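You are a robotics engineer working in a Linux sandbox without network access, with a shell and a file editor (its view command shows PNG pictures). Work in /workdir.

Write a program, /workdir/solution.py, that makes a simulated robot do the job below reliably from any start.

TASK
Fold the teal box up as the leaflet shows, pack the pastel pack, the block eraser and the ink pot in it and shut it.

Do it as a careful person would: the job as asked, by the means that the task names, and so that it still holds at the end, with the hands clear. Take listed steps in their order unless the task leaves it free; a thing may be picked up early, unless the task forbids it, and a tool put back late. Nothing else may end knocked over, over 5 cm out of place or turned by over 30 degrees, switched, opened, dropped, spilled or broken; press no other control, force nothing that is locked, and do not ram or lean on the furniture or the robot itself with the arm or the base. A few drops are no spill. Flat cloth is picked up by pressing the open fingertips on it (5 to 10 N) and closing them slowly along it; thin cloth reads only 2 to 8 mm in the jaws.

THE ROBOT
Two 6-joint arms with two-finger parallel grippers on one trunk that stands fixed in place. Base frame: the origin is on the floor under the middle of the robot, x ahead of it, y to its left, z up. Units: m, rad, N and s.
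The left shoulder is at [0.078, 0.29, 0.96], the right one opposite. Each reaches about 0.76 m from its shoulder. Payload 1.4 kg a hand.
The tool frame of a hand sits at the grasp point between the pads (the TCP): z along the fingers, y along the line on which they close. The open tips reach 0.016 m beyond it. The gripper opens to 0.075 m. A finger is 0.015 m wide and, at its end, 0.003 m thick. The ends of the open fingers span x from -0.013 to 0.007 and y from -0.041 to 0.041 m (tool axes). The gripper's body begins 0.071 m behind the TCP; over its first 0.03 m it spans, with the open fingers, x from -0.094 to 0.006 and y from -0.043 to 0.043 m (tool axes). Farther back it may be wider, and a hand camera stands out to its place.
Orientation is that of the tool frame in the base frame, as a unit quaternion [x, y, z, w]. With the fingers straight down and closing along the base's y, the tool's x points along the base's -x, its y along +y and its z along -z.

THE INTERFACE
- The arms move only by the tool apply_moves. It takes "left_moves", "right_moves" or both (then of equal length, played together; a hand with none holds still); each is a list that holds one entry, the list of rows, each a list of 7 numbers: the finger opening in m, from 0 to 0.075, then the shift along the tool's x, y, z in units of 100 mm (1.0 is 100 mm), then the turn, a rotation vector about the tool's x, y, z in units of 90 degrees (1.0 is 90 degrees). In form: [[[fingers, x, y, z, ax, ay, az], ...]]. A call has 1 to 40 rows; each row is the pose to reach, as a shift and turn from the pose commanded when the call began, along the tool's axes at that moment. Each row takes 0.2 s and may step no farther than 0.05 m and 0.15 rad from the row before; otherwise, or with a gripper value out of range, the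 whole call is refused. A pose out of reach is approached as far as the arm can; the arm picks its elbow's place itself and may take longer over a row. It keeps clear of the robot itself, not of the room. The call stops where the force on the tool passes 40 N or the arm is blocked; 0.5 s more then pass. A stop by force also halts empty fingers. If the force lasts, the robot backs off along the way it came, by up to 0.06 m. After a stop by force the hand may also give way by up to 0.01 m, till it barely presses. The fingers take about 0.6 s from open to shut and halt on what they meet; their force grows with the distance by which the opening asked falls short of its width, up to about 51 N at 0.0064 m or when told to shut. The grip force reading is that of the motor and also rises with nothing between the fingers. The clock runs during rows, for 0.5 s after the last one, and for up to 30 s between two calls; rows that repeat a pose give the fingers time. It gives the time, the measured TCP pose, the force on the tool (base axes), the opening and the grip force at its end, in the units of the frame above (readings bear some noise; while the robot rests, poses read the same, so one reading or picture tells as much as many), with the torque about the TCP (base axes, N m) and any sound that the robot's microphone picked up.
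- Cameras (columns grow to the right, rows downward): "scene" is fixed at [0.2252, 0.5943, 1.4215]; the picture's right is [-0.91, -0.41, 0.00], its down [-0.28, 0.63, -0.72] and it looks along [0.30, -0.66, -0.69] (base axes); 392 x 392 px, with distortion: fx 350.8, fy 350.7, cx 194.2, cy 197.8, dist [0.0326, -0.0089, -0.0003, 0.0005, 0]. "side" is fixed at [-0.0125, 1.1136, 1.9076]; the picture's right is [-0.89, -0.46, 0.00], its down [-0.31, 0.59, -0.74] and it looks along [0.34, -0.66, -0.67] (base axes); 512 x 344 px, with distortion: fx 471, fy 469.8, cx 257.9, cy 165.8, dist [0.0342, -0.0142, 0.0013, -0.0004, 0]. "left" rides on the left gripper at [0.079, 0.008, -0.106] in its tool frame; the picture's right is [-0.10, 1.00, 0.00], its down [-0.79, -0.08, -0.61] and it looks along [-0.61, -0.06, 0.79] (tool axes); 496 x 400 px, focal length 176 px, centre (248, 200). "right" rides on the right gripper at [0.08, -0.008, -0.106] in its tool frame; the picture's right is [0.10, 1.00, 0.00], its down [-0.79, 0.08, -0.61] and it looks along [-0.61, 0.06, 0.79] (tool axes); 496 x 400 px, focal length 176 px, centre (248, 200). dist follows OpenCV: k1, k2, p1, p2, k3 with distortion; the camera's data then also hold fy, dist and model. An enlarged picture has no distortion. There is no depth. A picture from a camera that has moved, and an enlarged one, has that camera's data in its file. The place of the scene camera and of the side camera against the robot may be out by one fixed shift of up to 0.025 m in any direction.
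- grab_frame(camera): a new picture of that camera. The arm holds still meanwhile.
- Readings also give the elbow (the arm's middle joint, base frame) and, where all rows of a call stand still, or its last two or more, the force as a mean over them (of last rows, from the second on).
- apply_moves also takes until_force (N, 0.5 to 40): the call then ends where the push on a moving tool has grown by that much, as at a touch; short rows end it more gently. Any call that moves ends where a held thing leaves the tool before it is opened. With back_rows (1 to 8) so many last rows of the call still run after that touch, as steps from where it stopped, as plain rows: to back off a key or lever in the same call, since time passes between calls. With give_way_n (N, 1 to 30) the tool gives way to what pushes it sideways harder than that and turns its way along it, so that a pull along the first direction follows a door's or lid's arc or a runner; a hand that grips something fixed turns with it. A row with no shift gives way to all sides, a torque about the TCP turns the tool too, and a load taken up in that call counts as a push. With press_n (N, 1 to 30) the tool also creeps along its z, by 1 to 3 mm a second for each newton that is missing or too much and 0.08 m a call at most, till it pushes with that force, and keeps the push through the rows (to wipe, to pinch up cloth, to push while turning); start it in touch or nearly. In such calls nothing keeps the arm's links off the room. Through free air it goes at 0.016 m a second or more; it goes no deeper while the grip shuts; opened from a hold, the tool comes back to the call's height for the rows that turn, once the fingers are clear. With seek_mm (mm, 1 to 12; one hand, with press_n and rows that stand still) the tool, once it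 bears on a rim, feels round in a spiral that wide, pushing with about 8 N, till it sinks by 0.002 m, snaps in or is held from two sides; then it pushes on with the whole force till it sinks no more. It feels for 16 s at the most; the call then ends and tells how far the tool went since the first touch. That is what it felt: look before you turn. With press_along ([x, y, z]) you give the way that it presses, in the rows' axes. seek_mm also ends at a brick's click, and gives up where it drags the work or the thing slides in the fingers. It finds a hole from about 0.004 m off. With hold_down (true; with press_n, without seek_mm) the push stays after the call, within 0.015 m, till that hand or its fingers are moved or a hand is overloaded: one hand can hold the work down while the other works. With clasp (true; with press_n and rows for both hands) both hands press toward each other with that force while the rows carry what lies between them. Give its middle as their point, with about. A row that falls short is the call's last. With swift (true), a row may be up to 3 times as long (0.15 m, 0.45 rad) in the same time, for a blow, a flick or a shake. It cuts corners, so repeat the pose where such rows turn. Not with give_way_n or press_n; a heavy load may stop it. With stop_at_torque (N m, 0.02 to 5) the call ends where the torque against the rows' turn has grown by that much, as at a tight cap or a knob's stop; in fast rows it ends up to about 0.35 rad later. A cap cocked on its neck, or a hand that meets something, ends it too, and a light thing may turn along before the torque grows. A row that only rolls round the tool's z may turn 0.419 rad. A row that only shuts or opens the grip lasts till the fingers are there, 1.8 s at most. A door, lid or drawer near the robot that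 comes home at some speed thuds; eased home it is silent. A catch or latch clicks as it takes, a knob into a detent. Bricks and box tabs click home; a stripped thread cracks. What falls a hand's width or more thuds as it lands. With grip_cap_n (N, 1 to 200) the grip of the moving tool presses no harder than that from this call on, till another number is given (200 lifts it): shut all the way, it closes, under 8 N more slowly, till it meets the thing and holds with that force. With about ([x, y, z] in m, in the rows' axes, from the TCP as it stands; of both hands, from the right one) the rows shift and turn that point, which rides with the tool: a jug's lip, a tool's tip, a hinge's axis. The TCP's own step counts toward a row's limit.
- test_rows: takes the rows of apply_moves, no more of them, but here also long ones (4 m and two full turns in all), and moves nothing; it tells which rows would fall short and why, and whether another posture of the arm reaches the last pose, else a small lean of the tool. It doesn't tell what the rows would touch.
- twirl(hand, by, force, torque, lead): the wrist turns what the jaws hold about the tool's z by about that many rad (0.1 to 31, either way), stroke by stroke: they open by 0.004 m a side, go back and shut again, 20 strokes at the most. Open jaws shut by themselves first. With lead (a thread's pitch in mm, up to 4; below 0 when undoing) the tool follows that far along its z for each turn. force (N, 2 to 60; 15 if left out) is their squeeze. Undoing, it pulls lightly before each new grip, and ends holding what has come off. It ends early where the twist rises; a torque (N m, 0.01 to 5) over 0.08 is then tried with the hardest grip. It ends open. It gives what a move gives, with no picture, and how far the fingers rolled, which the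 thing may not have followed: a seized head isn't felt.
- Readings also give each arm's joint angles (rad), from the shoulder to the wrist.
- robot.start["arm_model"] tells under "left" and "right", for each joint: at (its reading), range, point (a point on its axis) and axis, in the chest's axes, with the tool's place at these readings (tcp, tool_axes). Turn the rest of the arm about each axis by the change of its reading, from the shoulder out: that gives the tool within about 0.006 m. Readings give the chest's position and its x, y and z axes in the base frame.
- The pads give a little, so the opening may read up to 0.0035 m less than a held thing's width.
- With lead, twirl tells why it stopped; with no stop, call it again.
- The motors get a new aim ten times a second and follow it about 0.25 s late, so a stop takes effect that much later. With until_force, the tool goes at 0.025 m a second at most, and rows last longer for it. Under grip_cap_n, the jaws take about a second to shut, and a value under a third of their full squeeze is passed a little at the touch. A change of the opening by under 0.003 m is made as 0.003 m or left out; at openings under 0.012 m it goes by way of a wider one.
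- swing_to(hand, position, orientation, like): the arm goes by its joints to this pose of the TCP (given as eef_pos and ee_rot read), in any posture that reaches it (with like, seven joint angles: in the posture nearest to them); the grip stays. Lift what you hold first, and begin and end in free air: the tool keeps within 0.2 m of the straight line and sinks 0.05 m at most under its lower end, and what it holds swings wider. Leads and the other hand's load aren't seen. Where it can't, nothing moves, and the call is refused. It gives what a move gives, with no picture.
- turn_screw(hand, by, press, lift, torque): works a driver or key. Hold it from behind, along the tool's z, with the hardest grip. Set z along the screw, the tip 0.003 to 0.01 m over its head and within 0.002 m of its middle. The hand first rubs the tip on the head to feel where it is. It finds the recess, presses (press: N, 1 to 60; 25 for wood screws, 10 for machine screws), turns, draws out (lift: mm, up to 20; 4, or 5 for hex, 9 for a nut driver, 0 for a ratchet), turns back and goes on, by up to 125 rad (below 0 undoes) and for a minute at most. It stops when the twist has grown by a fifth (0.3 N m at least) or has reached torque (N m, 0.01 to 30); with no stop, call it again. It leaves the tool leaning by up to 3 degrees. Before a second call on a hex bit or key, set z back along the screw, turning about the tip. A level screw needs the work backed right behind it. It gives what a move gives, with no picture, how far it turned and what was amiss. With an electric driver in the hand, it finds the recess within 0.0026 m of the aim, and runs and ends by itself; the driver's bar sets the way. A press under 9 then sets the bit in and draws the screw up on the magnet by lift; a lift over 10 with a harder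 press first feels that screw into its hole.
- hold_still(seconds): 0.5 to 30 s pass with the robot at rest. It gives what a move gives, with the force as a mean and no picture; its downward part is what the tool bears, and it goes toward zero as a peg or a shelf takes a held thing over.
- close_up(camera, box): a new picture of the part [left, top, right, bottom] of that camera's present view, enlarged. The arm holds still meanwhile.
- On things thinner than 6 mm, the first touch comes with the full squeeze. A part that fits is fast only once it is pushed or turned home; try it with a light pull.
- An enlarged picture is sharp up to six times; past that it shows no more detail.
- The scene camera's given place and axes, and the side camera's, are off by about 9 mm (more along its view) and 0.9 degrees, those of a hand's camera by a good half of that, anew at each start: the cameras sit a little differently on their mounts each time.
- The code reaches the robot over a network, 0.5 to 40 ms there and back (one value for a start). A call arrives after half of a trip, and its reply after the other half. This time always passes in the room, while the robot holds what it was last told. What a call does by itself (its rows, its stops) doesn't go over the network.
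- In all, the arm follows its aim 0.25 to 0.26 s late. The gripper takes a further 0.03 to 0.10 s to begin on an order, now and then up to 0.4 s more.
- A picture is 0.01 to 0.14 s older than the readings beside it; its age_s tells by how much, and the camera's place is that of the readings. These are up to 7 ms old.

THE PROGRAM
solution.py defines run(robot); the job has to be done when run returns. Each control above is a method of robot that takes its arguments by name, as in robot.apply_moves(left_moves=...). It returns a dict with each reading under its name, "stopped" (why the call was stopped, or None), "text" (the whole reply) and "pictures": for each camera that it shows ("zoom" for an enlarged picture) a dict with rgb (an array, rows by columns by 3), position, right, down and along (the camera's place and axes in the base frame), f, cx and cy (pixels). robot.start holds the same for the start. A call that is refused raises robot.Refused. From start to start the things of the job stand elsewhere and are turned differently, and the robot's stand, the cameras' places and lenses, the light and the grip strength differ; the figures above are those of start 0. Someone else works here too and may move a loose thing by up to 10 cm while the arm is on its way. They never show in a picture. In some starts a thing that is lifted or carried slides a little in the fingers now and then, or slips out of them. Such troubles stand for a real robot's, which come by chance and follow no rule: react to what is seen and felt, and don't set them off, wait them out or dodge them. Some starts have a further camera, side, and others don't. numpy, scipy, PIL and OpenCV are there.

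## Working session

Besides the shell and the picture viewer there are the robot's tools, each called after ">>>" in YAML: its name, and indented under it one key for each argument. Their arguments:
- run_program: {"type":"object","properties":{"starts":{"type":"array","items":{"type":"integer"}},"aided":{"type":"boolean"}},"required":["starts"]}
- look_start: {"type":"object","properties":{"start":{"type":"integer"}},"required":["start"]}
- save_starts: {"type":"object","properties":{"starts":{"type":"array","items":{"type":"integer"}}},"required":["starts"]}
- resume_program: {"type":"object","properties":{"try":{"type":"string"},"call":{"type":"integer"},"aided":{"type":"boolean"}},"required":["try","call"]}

Start 0 reads:
t: 0.0
left_eef_pos: [0.3012, 0.1466, 1.0117]
left_ee_rot: [0.006, 1.0, 0.003, 0.004]
left_force: [0.1, 0.2, 0.6]
left_torque: [0.03, 0.04, 0.02]
left_opening: 0.075
left_finger_force: 0.1
left_joint angles: [0.499, 0.202, 0.0, 1.475, 1.461, 1.581, 0.489]
left_elbow: [0.124, 0.2649, 1.2191]
right_eef_pos: [0.2967, -0.1502, 0.9983]
right_ee_rot: [-0.004, 1.0, 0.004, -0.004]
right_force: [-0.1, -0.3, 0.6]
right_torque: [0.0, 0.01, -0.01]
right_opening: 0.075
right_finger_force: 0.0
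right_joint angles: [0.485, 0.182, 0.0, 1.557, 1.407, 1.559, 0.476]
right_elbow: [0.1199, -0.2689, 1.22]
chest position: [-0.0001, 0.0, 0.9602]
chest axes: [[1.0, 0.0, 0.0], [0.0, 1.0, 0.0], [0.0, 0.0, 1.0]]
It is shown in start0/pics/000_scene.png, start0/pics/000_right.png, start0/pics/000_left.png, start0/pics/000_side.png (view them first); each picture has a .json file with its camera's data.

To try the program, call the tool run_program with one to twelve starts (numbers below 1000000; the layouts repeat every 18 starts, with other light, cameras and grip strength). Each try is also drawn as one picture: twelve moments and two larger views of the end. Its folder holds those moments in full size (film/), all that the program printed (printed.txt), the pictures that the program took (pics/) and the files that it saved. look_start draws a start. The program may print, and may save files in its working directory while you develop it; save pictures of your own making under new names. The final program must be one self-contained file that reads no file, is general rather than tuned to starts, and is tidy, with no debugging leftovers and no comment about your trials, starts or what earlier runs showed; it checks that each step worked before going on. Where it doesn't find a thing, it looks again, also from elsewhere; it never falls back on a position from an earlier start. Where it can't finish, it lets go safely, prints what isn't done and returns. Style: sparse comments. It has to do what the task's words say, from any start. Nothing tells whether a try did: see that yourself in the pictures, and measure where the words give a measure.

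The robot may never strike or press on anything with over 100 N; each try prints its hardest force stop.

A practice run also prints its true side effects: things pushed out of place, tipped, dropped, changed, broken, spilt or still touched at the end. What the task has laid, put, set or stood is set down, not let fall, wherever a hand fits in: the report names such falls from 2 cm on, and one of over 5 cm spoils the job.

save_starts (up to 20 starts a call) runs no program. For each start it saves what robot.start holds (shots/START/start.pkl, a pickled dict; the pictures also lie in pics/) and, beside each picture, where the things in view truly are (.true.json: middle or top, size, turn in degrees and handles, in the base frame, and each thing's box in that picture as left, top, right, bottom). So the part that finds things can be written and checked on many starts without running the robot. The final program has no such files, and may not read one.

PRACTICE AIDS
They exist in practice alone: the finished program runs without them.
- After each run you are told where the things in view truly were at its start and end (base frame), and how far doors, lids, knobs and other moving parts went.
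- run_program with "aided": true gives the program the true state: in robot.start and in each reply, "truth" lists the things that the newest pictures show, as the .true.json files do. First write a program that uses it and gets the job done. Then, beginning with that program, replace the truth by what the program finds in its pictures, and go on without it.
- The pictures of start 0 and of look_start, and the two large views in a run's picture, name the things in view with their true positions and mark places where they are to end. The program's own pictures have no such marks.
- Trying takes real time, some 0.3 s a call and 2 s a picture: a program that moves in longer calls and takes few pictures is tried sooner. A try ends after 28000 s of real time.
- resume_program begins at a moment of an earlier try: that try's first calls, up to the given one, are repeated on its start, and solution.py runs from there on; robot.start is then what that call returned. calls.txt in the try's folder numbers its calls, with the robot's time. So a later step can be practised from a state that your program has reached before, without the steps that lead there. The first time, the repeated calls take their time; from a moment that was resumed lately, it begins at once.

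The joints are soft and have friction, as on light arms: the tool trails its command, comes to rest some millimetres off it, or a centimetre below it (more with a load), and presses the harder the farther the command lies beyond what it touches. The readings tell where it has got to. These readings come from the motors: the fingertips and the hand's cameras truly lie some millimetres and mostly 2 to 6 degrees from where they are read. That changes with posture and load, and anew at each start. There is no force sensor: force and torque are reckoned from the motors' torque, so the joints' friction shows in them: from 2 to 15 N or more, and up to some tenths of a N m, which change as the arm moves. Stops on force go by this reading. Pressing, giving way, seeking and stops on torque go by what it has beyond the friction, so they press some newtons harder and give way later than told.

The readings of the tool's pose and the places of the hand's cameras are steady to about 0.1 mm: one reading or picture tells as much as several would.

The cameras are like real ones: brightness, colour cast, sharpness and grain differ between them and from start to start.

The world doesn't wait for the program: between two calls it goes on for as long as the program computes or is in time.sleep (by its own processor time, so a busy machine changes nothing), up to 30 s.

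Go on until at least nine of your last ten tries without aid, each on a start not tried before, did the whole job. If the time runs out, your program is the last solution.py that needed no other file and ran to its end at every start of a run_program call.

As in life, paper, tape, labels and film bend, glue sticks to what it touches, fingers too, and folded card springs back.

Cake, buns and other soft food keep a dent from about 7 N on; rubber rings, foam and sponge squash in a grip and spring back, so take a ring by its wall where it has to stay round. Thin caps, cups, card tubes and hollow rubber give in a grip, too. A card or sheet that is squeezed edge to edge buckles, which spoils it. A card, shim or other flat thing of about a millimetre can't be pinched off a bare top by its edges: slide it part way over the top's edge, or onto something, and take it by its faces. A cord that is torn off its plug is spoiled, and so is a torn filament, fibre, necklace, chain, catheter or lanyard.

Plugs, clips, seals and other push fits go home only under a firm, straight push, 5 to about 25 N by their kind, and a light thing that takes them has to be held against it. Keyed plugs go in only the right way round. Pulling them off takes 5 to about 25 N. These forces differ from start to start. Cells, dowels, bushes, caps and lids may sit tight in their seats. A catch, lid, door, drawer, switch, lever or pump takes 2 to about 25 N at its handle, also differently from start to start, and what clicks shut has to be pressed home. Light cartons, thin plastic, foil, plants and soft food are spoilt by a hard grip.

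```bash
cd /workdir; ls -laR . | head -50; for f in start0/pics/*.json; do echo $f; cat $f; echo; done; nproc; python3 -c "import cv2, scipy, numpy; print(cv2.__version__, scipy.__version__, numpy.__version__)"
```

```text
.:
total 16
drwxr-xr-x  4 agent agent 4096 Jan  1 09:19 .
drwxr-xr-x 22 root  root  4096 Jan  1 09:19 ..
drwxr-xr-x  2 agent agent 4096 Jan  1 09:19 pics
drwxr-xr-x  3 agent agent 4096 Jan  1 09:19 start0

./pics:
total 8
drwxr-xr-x 2 agent agent 4096 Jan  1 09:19 .
drwxr-xr-x 4 agent agent 4096 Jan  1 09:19 ..

./start0:
total 12
drwxr-xr-x 3 agent agent 4096 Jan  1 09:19 .
drwxr-xr-x 4 agent agent 4096 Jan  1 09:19 ..
drwxr-xr-x 2 agent agent 4096 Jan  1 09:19 pics

./start0/pics:
total 1104
drwxr-xr-x 2 agent agent   4096 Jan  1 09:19 .
drwxr-xr-x 3 agent agent   4096 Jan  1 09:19 ..
-rw-r--r-- 1 agent agent    198 Jan  1  1970 000_left.json
-rw-r--r-- 1 agent agent 280467 Jan  1  1970 000_left.png
-rw-r--r-- 1 agent agent    198 Jan  1  1970 000_right.json
-rw-r--r-- 1 agent agent 271464 Jan  1  1970 000_right.png
-rw-r--r-- 1 agent agent    277 Jan  1  1970 000_scene.json
-rw-r--r-- 1 agent agent 244776 Jan  1  1970 000_scene.png
-rw-r--r-- 1 agent agent    279 Jan  1  1970 000_side.json
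-rw-r--r-- 1 agent agent 302697 Jan  1  1970 000_side.png
start0/pics/000_left.json
{"position": [0.2211, 0.1543, 1.1173], "right": [0.1092, 0.994, 0.0091], "down": [0.7805, -0.0913, 0.6184], "along": [0.6155, -0.0605, -0.7858], "f": 176.3, "cx": 248.0, "cy": 200.0, "age_s": 0.123}
start0/pics/000_right.json
{"position": [0.2192, -0.1589, 1.1061], "right": [-0.1056, 0.9943, 0.0106], "down": [0.7914, 0.0775, 0.6063], "along": [0.6021, 0.0724, -0.7951], "f": 176.3, "cx": 248.0, "cy": 200.0, "age_s": 0.12}
start0/pics/000_scene.json
{"position": [0.2252, 0.5943, 1.4215], "right": [-0.9124, -0.4092, 0.0], "down": [-0.2832, 0.6314, -0.7219], "along": [0.2954, -0.6587, -0.692], "f": 350.8, "cx": 194.2, "cy": 197.8, "fy": 350.7, "dist": [0.0326, -0.0089, -0.0003, 0.0005, 0], "model": "radial", "age_s": 0.114}
start0/pics/000_side.json
{"position": [-0.0125, 1.1136, 1.9076], "right": [-0.8876, -0.4607, 0.0], "down": [-0.3082, 0.5937, -0.7433], "along": [0.3425, -0.6597, -0.6689], "f": 471.0, "cx": 257.9, "cy": 165.8, "fy": 469.8, "dist": [0.0342, -0.0142, 0.0013, -0.0004, 0], "model": "radial", "age_s": 0.094}
2
4.12.0 1.16.1 2.3.5
```

View /workdir/start0/pics/000_scene.png

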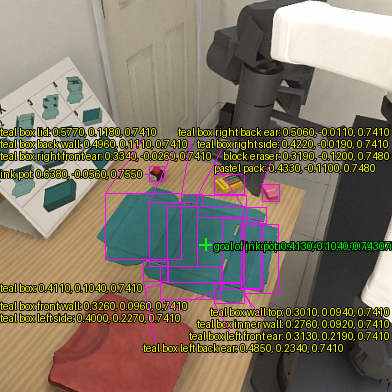

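View /workdir/start0/pics/000_right.png

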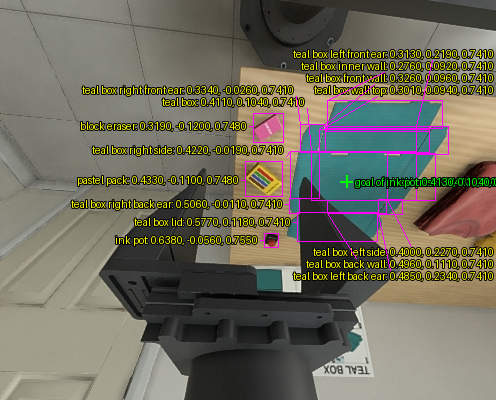

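View /workdir/start0/pics/000_left.png

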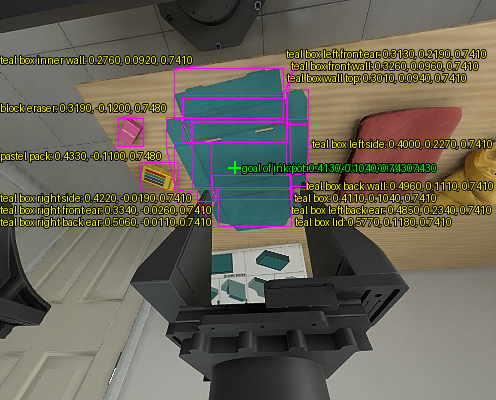

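View /workdir/start0/pics/000_side.png

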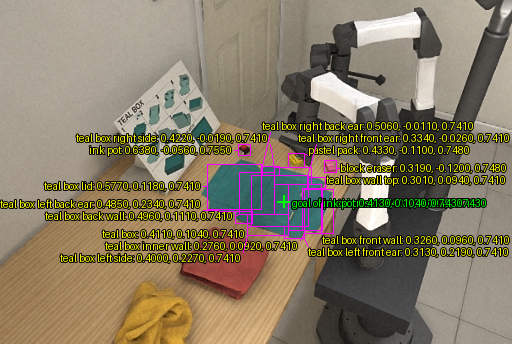

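>>> save_starts:
  starts: [0,1,2,3,4,5,6,7,8,9,10,11,12,13,14,15,16,17]

```text
shots/0: start.pkl, pics/000_scene.true.json, pics/000_right.true.json, pics/000_left.true.json, pics/000_side.true.json
shots/1: start.pkl, pics/000_scene.true.json, pics/000_right.true.json, pics/000_left.true.json, pics/000_side.true.json
shots/2: start.pkl, pics/000_scene.true.json, pics/000_right.true.json, pics/000_left.true.json, pics/000_side.true.json
shots/3: start.pkl, pics/000_scene.true.json, pics/000_right.true.json, pics/000_left.true.json, pics/000_side.true.json
shots/4: start.pkl, pics/000_scene.true.json, pics/000_right.true.json, pics/000_left.true.json, pics/000_side.true.json
shots/5: start.pkl, pics/000_scene.true.json, pics/000_right.true.json, pics/000_left.true.json, pics/000_side.true.json
shots/6: start.pkl, pics/000_scene.true.json, pics/000_right.true.json, pics/000_left.true.json, pics/000_side.true.json
shots/7: start.pkl, pics/000_scene.true.json, pics/000_right.true.json, pics/000_left.true.json, pics/000_side.true.json
shots/8: start.pkl, pics/000_scene.true.json, pics/000_right.true.json, pics/000_left.true.json, pics/000_side.true.json
shots/9: start.pkl, pics/000_scene.true.json, pics/000_right.true.json, pics/000_left.true.json, pics/000_side.true.json
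shots/10: start.pkl, pics/000_scene.true.json, pics/000_right.true.json, pics/000_left.true.json, pics/000_side.true.json
shots/11: start.pkl, pics/000_scene.true.json, pics/000_right.true.json, pics/000_left.true.json, pics/000_side.true.json
shots/12: start.pkl, pics/000_scene.true.json, pics/000_right.true.json, pics/000_left.true.json, pics/000_side.true.json
shots/13: start.pkl, pics/000_scene.true.json, pics/000_right.true.json, pics/000_left.true.json, pics/000_side.true.json
shots/14: start.pkl, pics/000_scene.true.json, pics/000_right.true.json, pics/000_left.true.json, pics/000_side.true.json
shots/15: start.pkl, pics/000_scene.true.json, pics/000_right.true.json, pics/000_left.true.json, pics/000_side.true.json
shots/16: start.pkl, pics/000_scene.true.json, pics/000_right.true.json, pics/000_left.true.json, pics/000_side.true.json
shots/17: start.pkl, pics/000_scene.true.json, pics/000_right.true.json, pics/000_left.true.json, pics/000_side.true.json
```

```bash
cd /workdir; ls -R shots/0 shots/1; cat shots/0/pics/000_scene.true.json; echo; python3 -c "
import pickle
d=pickle.load(open('shots/0/start.pkl','rb'))
for k,v in d.items():
    if k=='pictures':
        for c,p in v.items(): print(c,{a:(b if a!='rgb' else b.shape) for a,b in p.items()})
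    else: print(k,v)
"
```

```text
shots/0:
pics
start.pkl

shots/0/pics:
000_left.json
000_left.png
000_left.true.json
000_right.json
000_right.png
000_right.true.json
000_scene.json
000_scene.png
000_scene.true.json
000_side.json
000_side.png
000_side.true.json

shots/1:
pics
start.pkl

shots/1/pics:
000_left.json
000_left.png
000_left.true.json
000_right.json
000_right.png
000_right.true.json
000_scene.json
000_scene.png
000_scene.true.json
000_side.json
000_side.png
000_side.true.json
{"time_s": 0.0, "things": [{"name": "teal box", "centre": [0.411, 0.104, 0.741], "size": [0.203, 0.128, 0.003], "yaw": -85.0, "tilt": 0, "foot_top_z": [0.74, 0.743], "box": [167, 206, 243, 282]}, {"name": "pastel pack", "centre": [0.433, -0.11, 0.748], "size": [0.045, 0.075, 0.017], "yaw": -36.0, "tilt": 0, "foot_top_z": [0.74, 0.757], "box": [214, 174, 244, 194]}, {"name": "teal box inside", "top": [0.413, 0.104, 0.743], "size": [0.176, 0.091], "yaw": -85.0}, {"name": "block eraser", "centre": [0.319, -0.12, 0.748], "size": [0.028, 0.05, 0.016], "yaw": 38.0, "tilt": 0, "foot_top_z": [0.74, 0.756], "box": [262, 184, 279, 201]}, {"name": "ink pot", "centre": [0.638, -0.056, 0.755], "size": [0.034, 0.034, 0.031], "yaw": 167.0, "tilt": 0, "foot_top_z": [0.74, 0.771], "box": [149, 166, 164, 181]}, {"name": "teal box wall top", "centre": [0.301, 0.094, 0.741], "moves": "turns", "axis": [-0.09, 1.0, 0.0], "pivot": [0.304, 0.095, 0.741], "now": -0.0, "shut_open": [90.0, 0.0], "box": [241, 223, 262, 288]}, {"name": "teal box front wall", "centre": [0.326, 0.096, 0.741], "moves": "turns", "axis": [-0.09, 1.0, 0.0], "pivot": [0.347, 0.098, 0.741], "now": -0.0, "shut_open": [90.0, 0.0], "box": [222, 218, 260, 289]}, {"name": "teal box inner wall", "centre": [0.276, 0.092, 0.741], "handles": [[0.263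, 0.091, 0.741]], "moves": "turns", "axis": [-0.09, 1.0, 0.0], "pivot": [0.298, 0.094, 0.741], "now": 0.0, "shut_open": [90.0, 0.0], "box": [244, 224, 278, 293]}, {"name": "teal box left front ear", "centre": [0.313, 0.219, 0.741], "handles": [[0.293, 0.208, 0.741]], "moves": "turns", "axis": [-0.09, 1.0, 0.0], "pivot": [0.34, 0.222, 0.741], "now": -0.0, "shut_open": [90.0, 0.0], "box": [214, 283, 244, 303]}, {"name": "teal box right front ear", "centre": [0.334, -0.026, 0.741], "handles": [[0.313, -0.024, 0.741]], "moves": "turns", "axis": [-0.09, 1.0, 0.0], "pivot": [0.361, -0.025, 0.741], "now": -0.0, "shut_open": [90.0, 0.0], "box": [243, 207, 266, 223]}, {"name": "teal box left side", "centre": [0.4, 0.227, 0.741], "moves": "turns", "axis": [1.0, 0.09, 0.0], "pivot": [0.402, 0.205, 0.741], "now": 0.0, "shut_open": [90.0, 0.0], "box": [160, 266, 220, 299]}, {"name": "teal box right side", "centre": [0.422, -0.019, 0.741], "moves": "turns", "axis": [-1.0, -0.09, 0.0], "pivot": [0.42, 0.003, 0.741], "now": 0.0, "shut_open": [90.0, 0.0], "box": [197, 195, 246, 217]}, {"name": "teal box back wall", "centre": [0.496, 0.111, 0.741], "moves": "turns", "axis": [0.09, -1.0, 0.0], "pivot": [0.475, 0.11, 0.741], "now": -0.0, "shut_open": [90.0, 0.0], "box": [149, 202, 197, 266]}, {"name": "teal box left back ear", "centre": [0.485, 0.234, 0.741], "handles": [[0.504, 0.227, 0.741]], "moves": "turns", "axis": [0.09, -1.0, 0.0], "pivot": [0.461, 0.232, 0.741], "now": 0.0, "shut_open": [90.0, 0.0], "box": [143, 261, 168, 281]}, {"name": "teal box right back ear", "centre": [0.506, -0.011, 0.741], "handles": [[0.524, -0.005, 0.741]], "moves": "turns", "axis": [0.09, -1.0, 0.0], "pivot": [0.482, -0.014, 0.741], "now": 0.0, "shut_open": [90.0, 0.0], "box": [181, 194, 202, 206]}, {"name":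 "teal box lid", "centre": [0.577, 0.118, 0.741], "moves": "turns", "axis": [0.09, -1.0, 0.0], "pivot": [0.518, 0.113, 0.741], "now": -0.0, "shut_open": [90.0, 0.0], "box": [105, 193, 181, 259]}]}
stopped None
text t: 0.0
left_eef_pos: [0.3012, 0.1466, 1.0117]
left_ee_rot: [0.006, 1.0, 0.003, 0.004]
left_force: [0.1, 0.2, 0.6]
left_torque: [0.03, 0.04, 0.02]
left_opening: 0.075
left_finger_force: 0.1
left_joint angles: [0.499, 0.202, 0.0, 1.475, 1.461, 1.581, 0.489]
left_elbow: [0.124, 0.2649, 1.2191]
right_eef_pos: [0.2967, -0.1502, 0.9983]
right_ee_rot: [-0.004, 1.0, 0.004, -0.004]
right_force: [-0.1, -0.3, 0.6]
right_torque: [0.0, 0.01, -0.01]
right_opening: 0.075
right_finger_force: 0.0
right_joint angles: [0.485, 0.182, 0.0, 1.557, 1.407, 1.559, 0.476]
right_elbow: [0.1199, -0.2689, 1.22]
chest position: [-0.0001, 0.0, 0.9602]
chest axes: [[1.0, 0.0, 0.0], [0.0, 1.0, 0.0], [0.0, 0.0, 1.0]]
t 0.0
left_eef_pos [0.3012, 0.1466, 1.0117]
left_ee_rot [0.006, 1.0, 0.003, 0.004]
left_force [0.1, 0.2, 0.6]
left_torque [0.03, 0.04, 0.02]
left_opening 0.075
left_finger_force 0.1
left_joint angles [0.499, 0.202, 0.0, 1.475, 1.461, 1.581, 0.489]
left_elbow [0.124, 0.2649, 1.2191]
right_eef_pos [0.2967, -0.1502, 0.9983]
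right_ee_rot [-0.004, 1.0, 0.004, -0.004]
right_force [-0.1, -0.3, 0.6]
right_torque [0.0, 0.01, -0.01]
right_opening 0.075
right_finger_force 0.0
right_joint angles [0.485, 0.182, 0.0, 1.557, 1.407, 1.559, 0.476]
right_elbow [0.1199, -0.2689, 1.22]
chest position [-0.0001, 0.0, 0.9602]
chest axes [[1.0, 0.0, 0.0], [0.0, 1.0, 0.0], [0.0, 0.0, 1.0]]
scene {'position': array([0.2252, 0.5943, 1.4215]), 'right': array([-0.9124, -0.4092,  0.    ]), 'down': array([-0.2832,  0.6314, -0.7219]), 'along': array([ 0.2954, -0.6587, -0.692 ]), 'f': 350.8, 'cx': 194.2, 'cy': 197.8, 'fy': 350.7, 'dist': array([ 0.0326, -0.0089, -0.0003,  0.0005,  0.    ]), 'model': 'radial', 'age_s': 0.114, 'rgb': (392, 392, 3)}
right {'position': array([ 0.2192, -0.1589,  1.1061]), 'right': array([-0.1056,  0.9943,  0.0106]), 'down': array([0.7914, 0.0775, 0.6063]), 'along': array([ 0.6021,  0.0724, -0.7951]), 'f': 176.3, 'cx': 248.0, 'cy': 200.0, 'age_s': 0.12, 'rgb': (400, 496, 3)}
left {'position': array([0.2211, 0.1543, 1.1173]), 'right': array([0.1092, 0.994 , 0.0091]), 'down': array([ 0.7805, -0.0913,  0.6184]), 'along': array([ 0.6155, -0.0605, -0.7858]), 'f': 176.3, 'cx': 248.0, 'cy': 200.0, 'age_s': 0.123, 'rgb': (400, 496, 3)}
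side {'position': array([-0.0125,  1.1136,  1.9076]), 'right': array([-0.8876, -0.4607,  0.    ]), 'down': array([-0.3082,  0.5937, -0.7433]), 'along': array([ 0.3425, -0.6597, -0.6689]), 'f': 471.0, 'cx': 257.9, 'cy': 165.8, 'fy': 469.8, 'dist': array([ 0.0342, -0.0142,  0.0013, -0.0004,  0.    ]), 'model': 'radial', 'age_s': 0.094, 'rgb': (344, 512, 3)}
arm_model {'left': {'at': [0.49986, 0.20246, 0.0, 1.47463, 1.46049, 1.58127, 0.48834], 'range': [[-2.58309, 3.01942], [-1.53589, 2.05949], [0.0, 0.0], [0.03491, 3.05433], [-1.53589, 1.53589], [0.03491, 3.10669], [-2.05949, 2.05949]], 'point': [[0.06, 0.3, -0.0409], [0.0775, 0.2904, 0.0], [0.0775, 0.2904, 0.0], [0.1241, 0.265, 0.2586], [0.3435, 0.1451, 0.2923], [0.3785, 0.1261, 0.2185], [0.3441, 0.1453, 0.183]], 'axis': [[0.0, 0.0, -1.0], [0.4793, 0.8777, 0.0], [0.0, 0.0, 0.0], [0.4793, 0.8777, 0.0], [0.4793, 0.8777, 0.0], [0.8777, -0.4793, 0.0041], [-0.0086, -0.0072, 0.9999]], 'slides': [False, False, False, False, False, False, False], 'tcp': [0.3012, 0.1467, 0.0516], 'tool_axes': [[-0.9999, 0.0115, -0.0085], [0.0114, 0.9999, 0.0073], [0.0086, 0.0072, -0.9999]]}, 'right': {'at': [0.48485, 0.18082, 0.0, 1.55683, 1.40708, 1.5591, 0.4763], 'range': [[-2.58309, 3.01942], [-1.53589, 2.05949], [0.0, 0.0], [0.03491, 3.05433], [-1.53589, 1.53589], [0.03491, 3.10669], [-2.05949, 2.05949]], 'point': [[0.06, -0.3, -0.0409], [0.0777, -0.2907, 0.0], [0.0777, -0.2907, 0.0], [0.1197, -0.2685, 0.2597], [0.3423, -0.1513, 0.2781], [0.377, -0.133, 0.204], [0.3418, -0.1511, 0.1689]], 'axis': [[0.0, 0.0, 1.0], [-0.4661, 0.8848, 0.0], [0.0, 0.0, 0.0], [-0.4661, 0.8848, 0.0], [-0.4661, 0.8848, 0.0], [-0.8847, -0.4661, 0.0033], [-0.0084, 0.0089, -0.9999]], 'slides': [False, False, False, False, False, False, False], 'tcp': [0.2967, -0.1503, 0.0382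], 'tool_axes': [[-0.9999, -0.0085, 0.0083], [-0.0084, 0.9999, 0.0089], [-0.0084, 0.0089, -0.9999]]}}
```

```bash
cd /workdir; mkdir -p tmp; python3 -c "
import cv2, numpy as np
for cam in ['scene','left','right','side']:
    ims=[]
    for s in range(18):
        im=cv2.imread(f'shots/{s}/pics/000_{cam}.png')
        if im is None: print(s,cam,'none'); continue
        im=cv2.resize(im,(400,int(400*0.85))) if cam!='scene' else cv2.resize(im,(400,400))
        cv2.putText(im,str(s),(5,25),0,0.9,(0,0,255),2)
        ims.append(im)
    while len(ims)%5: ims.append(np.zeros_like(ims[0]))
    cv2.imwrite(f'tmp/all_{cam}.png',np.vstack([np.hstack(ims[i:i+5]) for i in range(0,len(ims),5)]))
im=cv2.imread('shots/0/pics/000_scene.png'); cv2.imwrite('tmp/a.png',cv2.resize(im,None,fx=3,fy=3,interpolation=cv2.INTER_CUBIC))
im=cv2.imread('shots/0/pics/000_left.png'); cv2.imwrite('tmp/b.png',cv2.resize(im,None,fx=3,fy=3,interpolation=cv2.INTER_CUBIC))
"
```

```text
(no output)
```

View /workdir/tmp/all_scene.png

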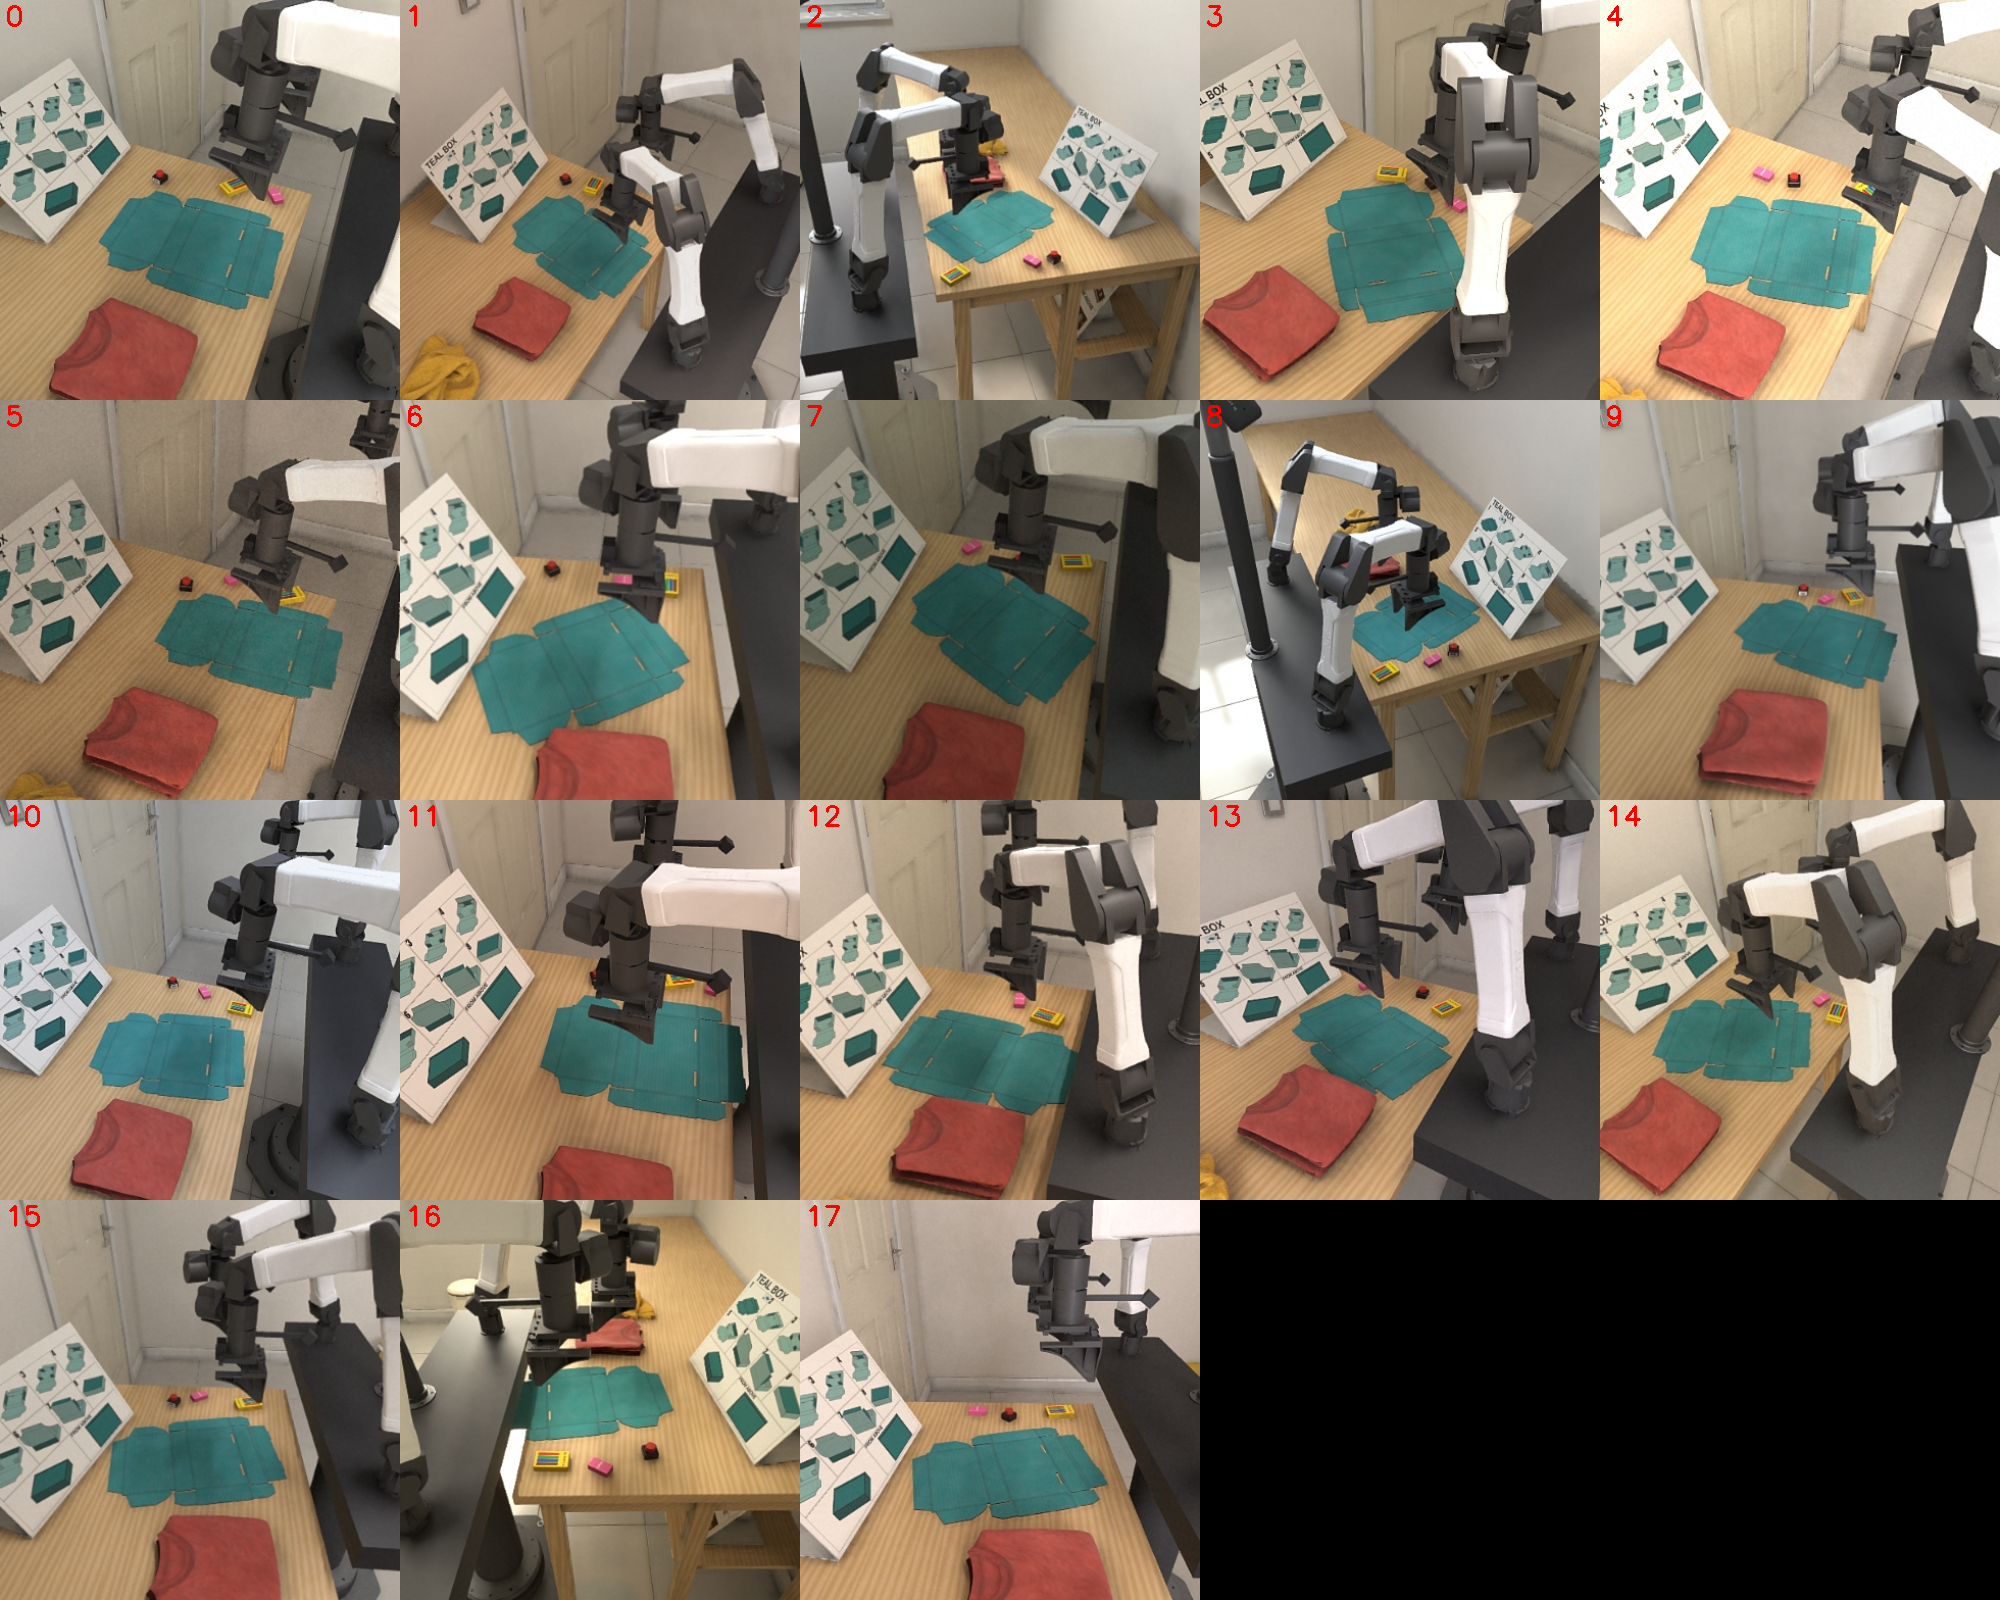

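View /workdir/tmp/b.png

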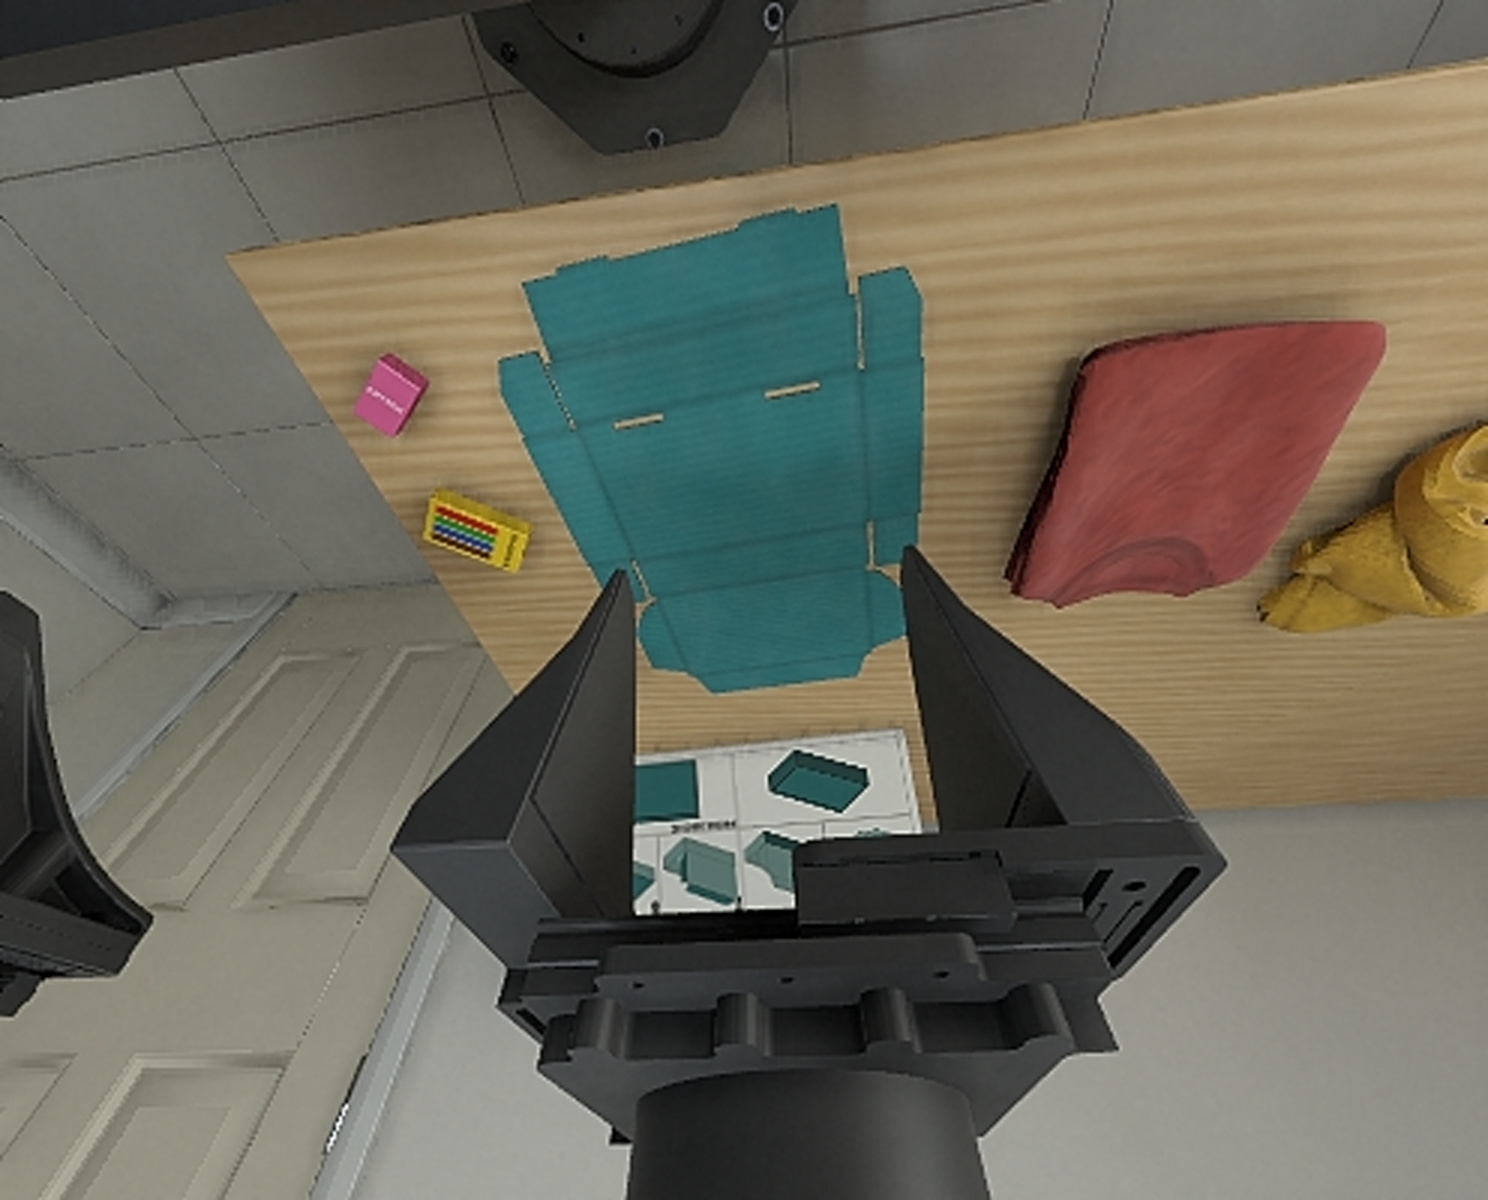

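```bash
cd /workdir; cat > tmp/tab.py <<'E'
import json,glob,pickle,numpy as np
for s in range(18):
    th={}
    for f in glob.glob(f'shots/{s}/pics/*.true.json'):
        for t in json.load(open(f))['things']: th[t['name']]=t
    d=pickle.load(open(f'shots/{s}/start.pkl','rb'))
    b=th['teal box']
    ax=th['teal box lid']['pivot']
    v=np.array(ax)-np.array(b['centre'])
    print(s,'box',b['centre'],b['size'],b['yaw'],'liddir %.0f'%np.degrees(np.arctan2(v[1],v[0])),'chest',d['chest position'], 'cam',d['pictures']['scene']['position'], len(th))
    for n in ['pastel pack','block eraser','ink pot']:
        t=th.get(n); print('     ',n,t and (t['centre'],t['size'],t['yaw']))
    print('    ',[k for k in th if 'teal' not in k and k not in ['pastel pack','block eraser','ink pot']])
print(list(th))
E
python3 tmp/tab.py
cat > solution.py <<'E'
def run(robot):
    p=robot.start['pictures']['scene']
    robot.close_up(camera='scene', box=[225,60,360,215])
    robot.close_up(camera='scene', box=[255,95,325,165])
    robot.close_up(camera='scene', box=[290,110,360,180])
    robot.close_up(camera='scene', box=[235,130,305,200])
    robot.close_up(camera='scene', box=[275,150,345,220])
    robot.close_up(camera='side', box=[100,50,300,250])
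E
```

```text
0 box [0.411, 0.104, 0.741] [0.203, 0.128, 0.003] -85.0 liddir 5 chest [-0.0001, 0.0, 0.9602] cam [0.2252 0.5943 1.4215] 16
      pastel pack ([0.433, -0.11, 0.748], [0.045, 0.075, 0.017], -36.0)
      block eraser ([0.319, -0.12, 0.748], [0.028, 0.05, 0.016], 38.0)
      ink pot ([0.638, -0.056, 0.755], [0.034, 0.034, 0.031], 167.0)
     []Traceback (most recent call last):
  File "/workdir/tmp/tab.py", line 8, in <module>
    ax=th['teal box lid']['pivot']
       ~~^^^^^^^^^^^^^^^^
KeyError: 'teal box lid'
```

```bash
cd /workdir; python3 -c "
import cv2, numpy as np
for cam in ['side']:
    pass
"; ls tmp
```

```text
a.png
all_left.png
all_right.png
all_scene.png
all_side.png
b.png
tab.py
```

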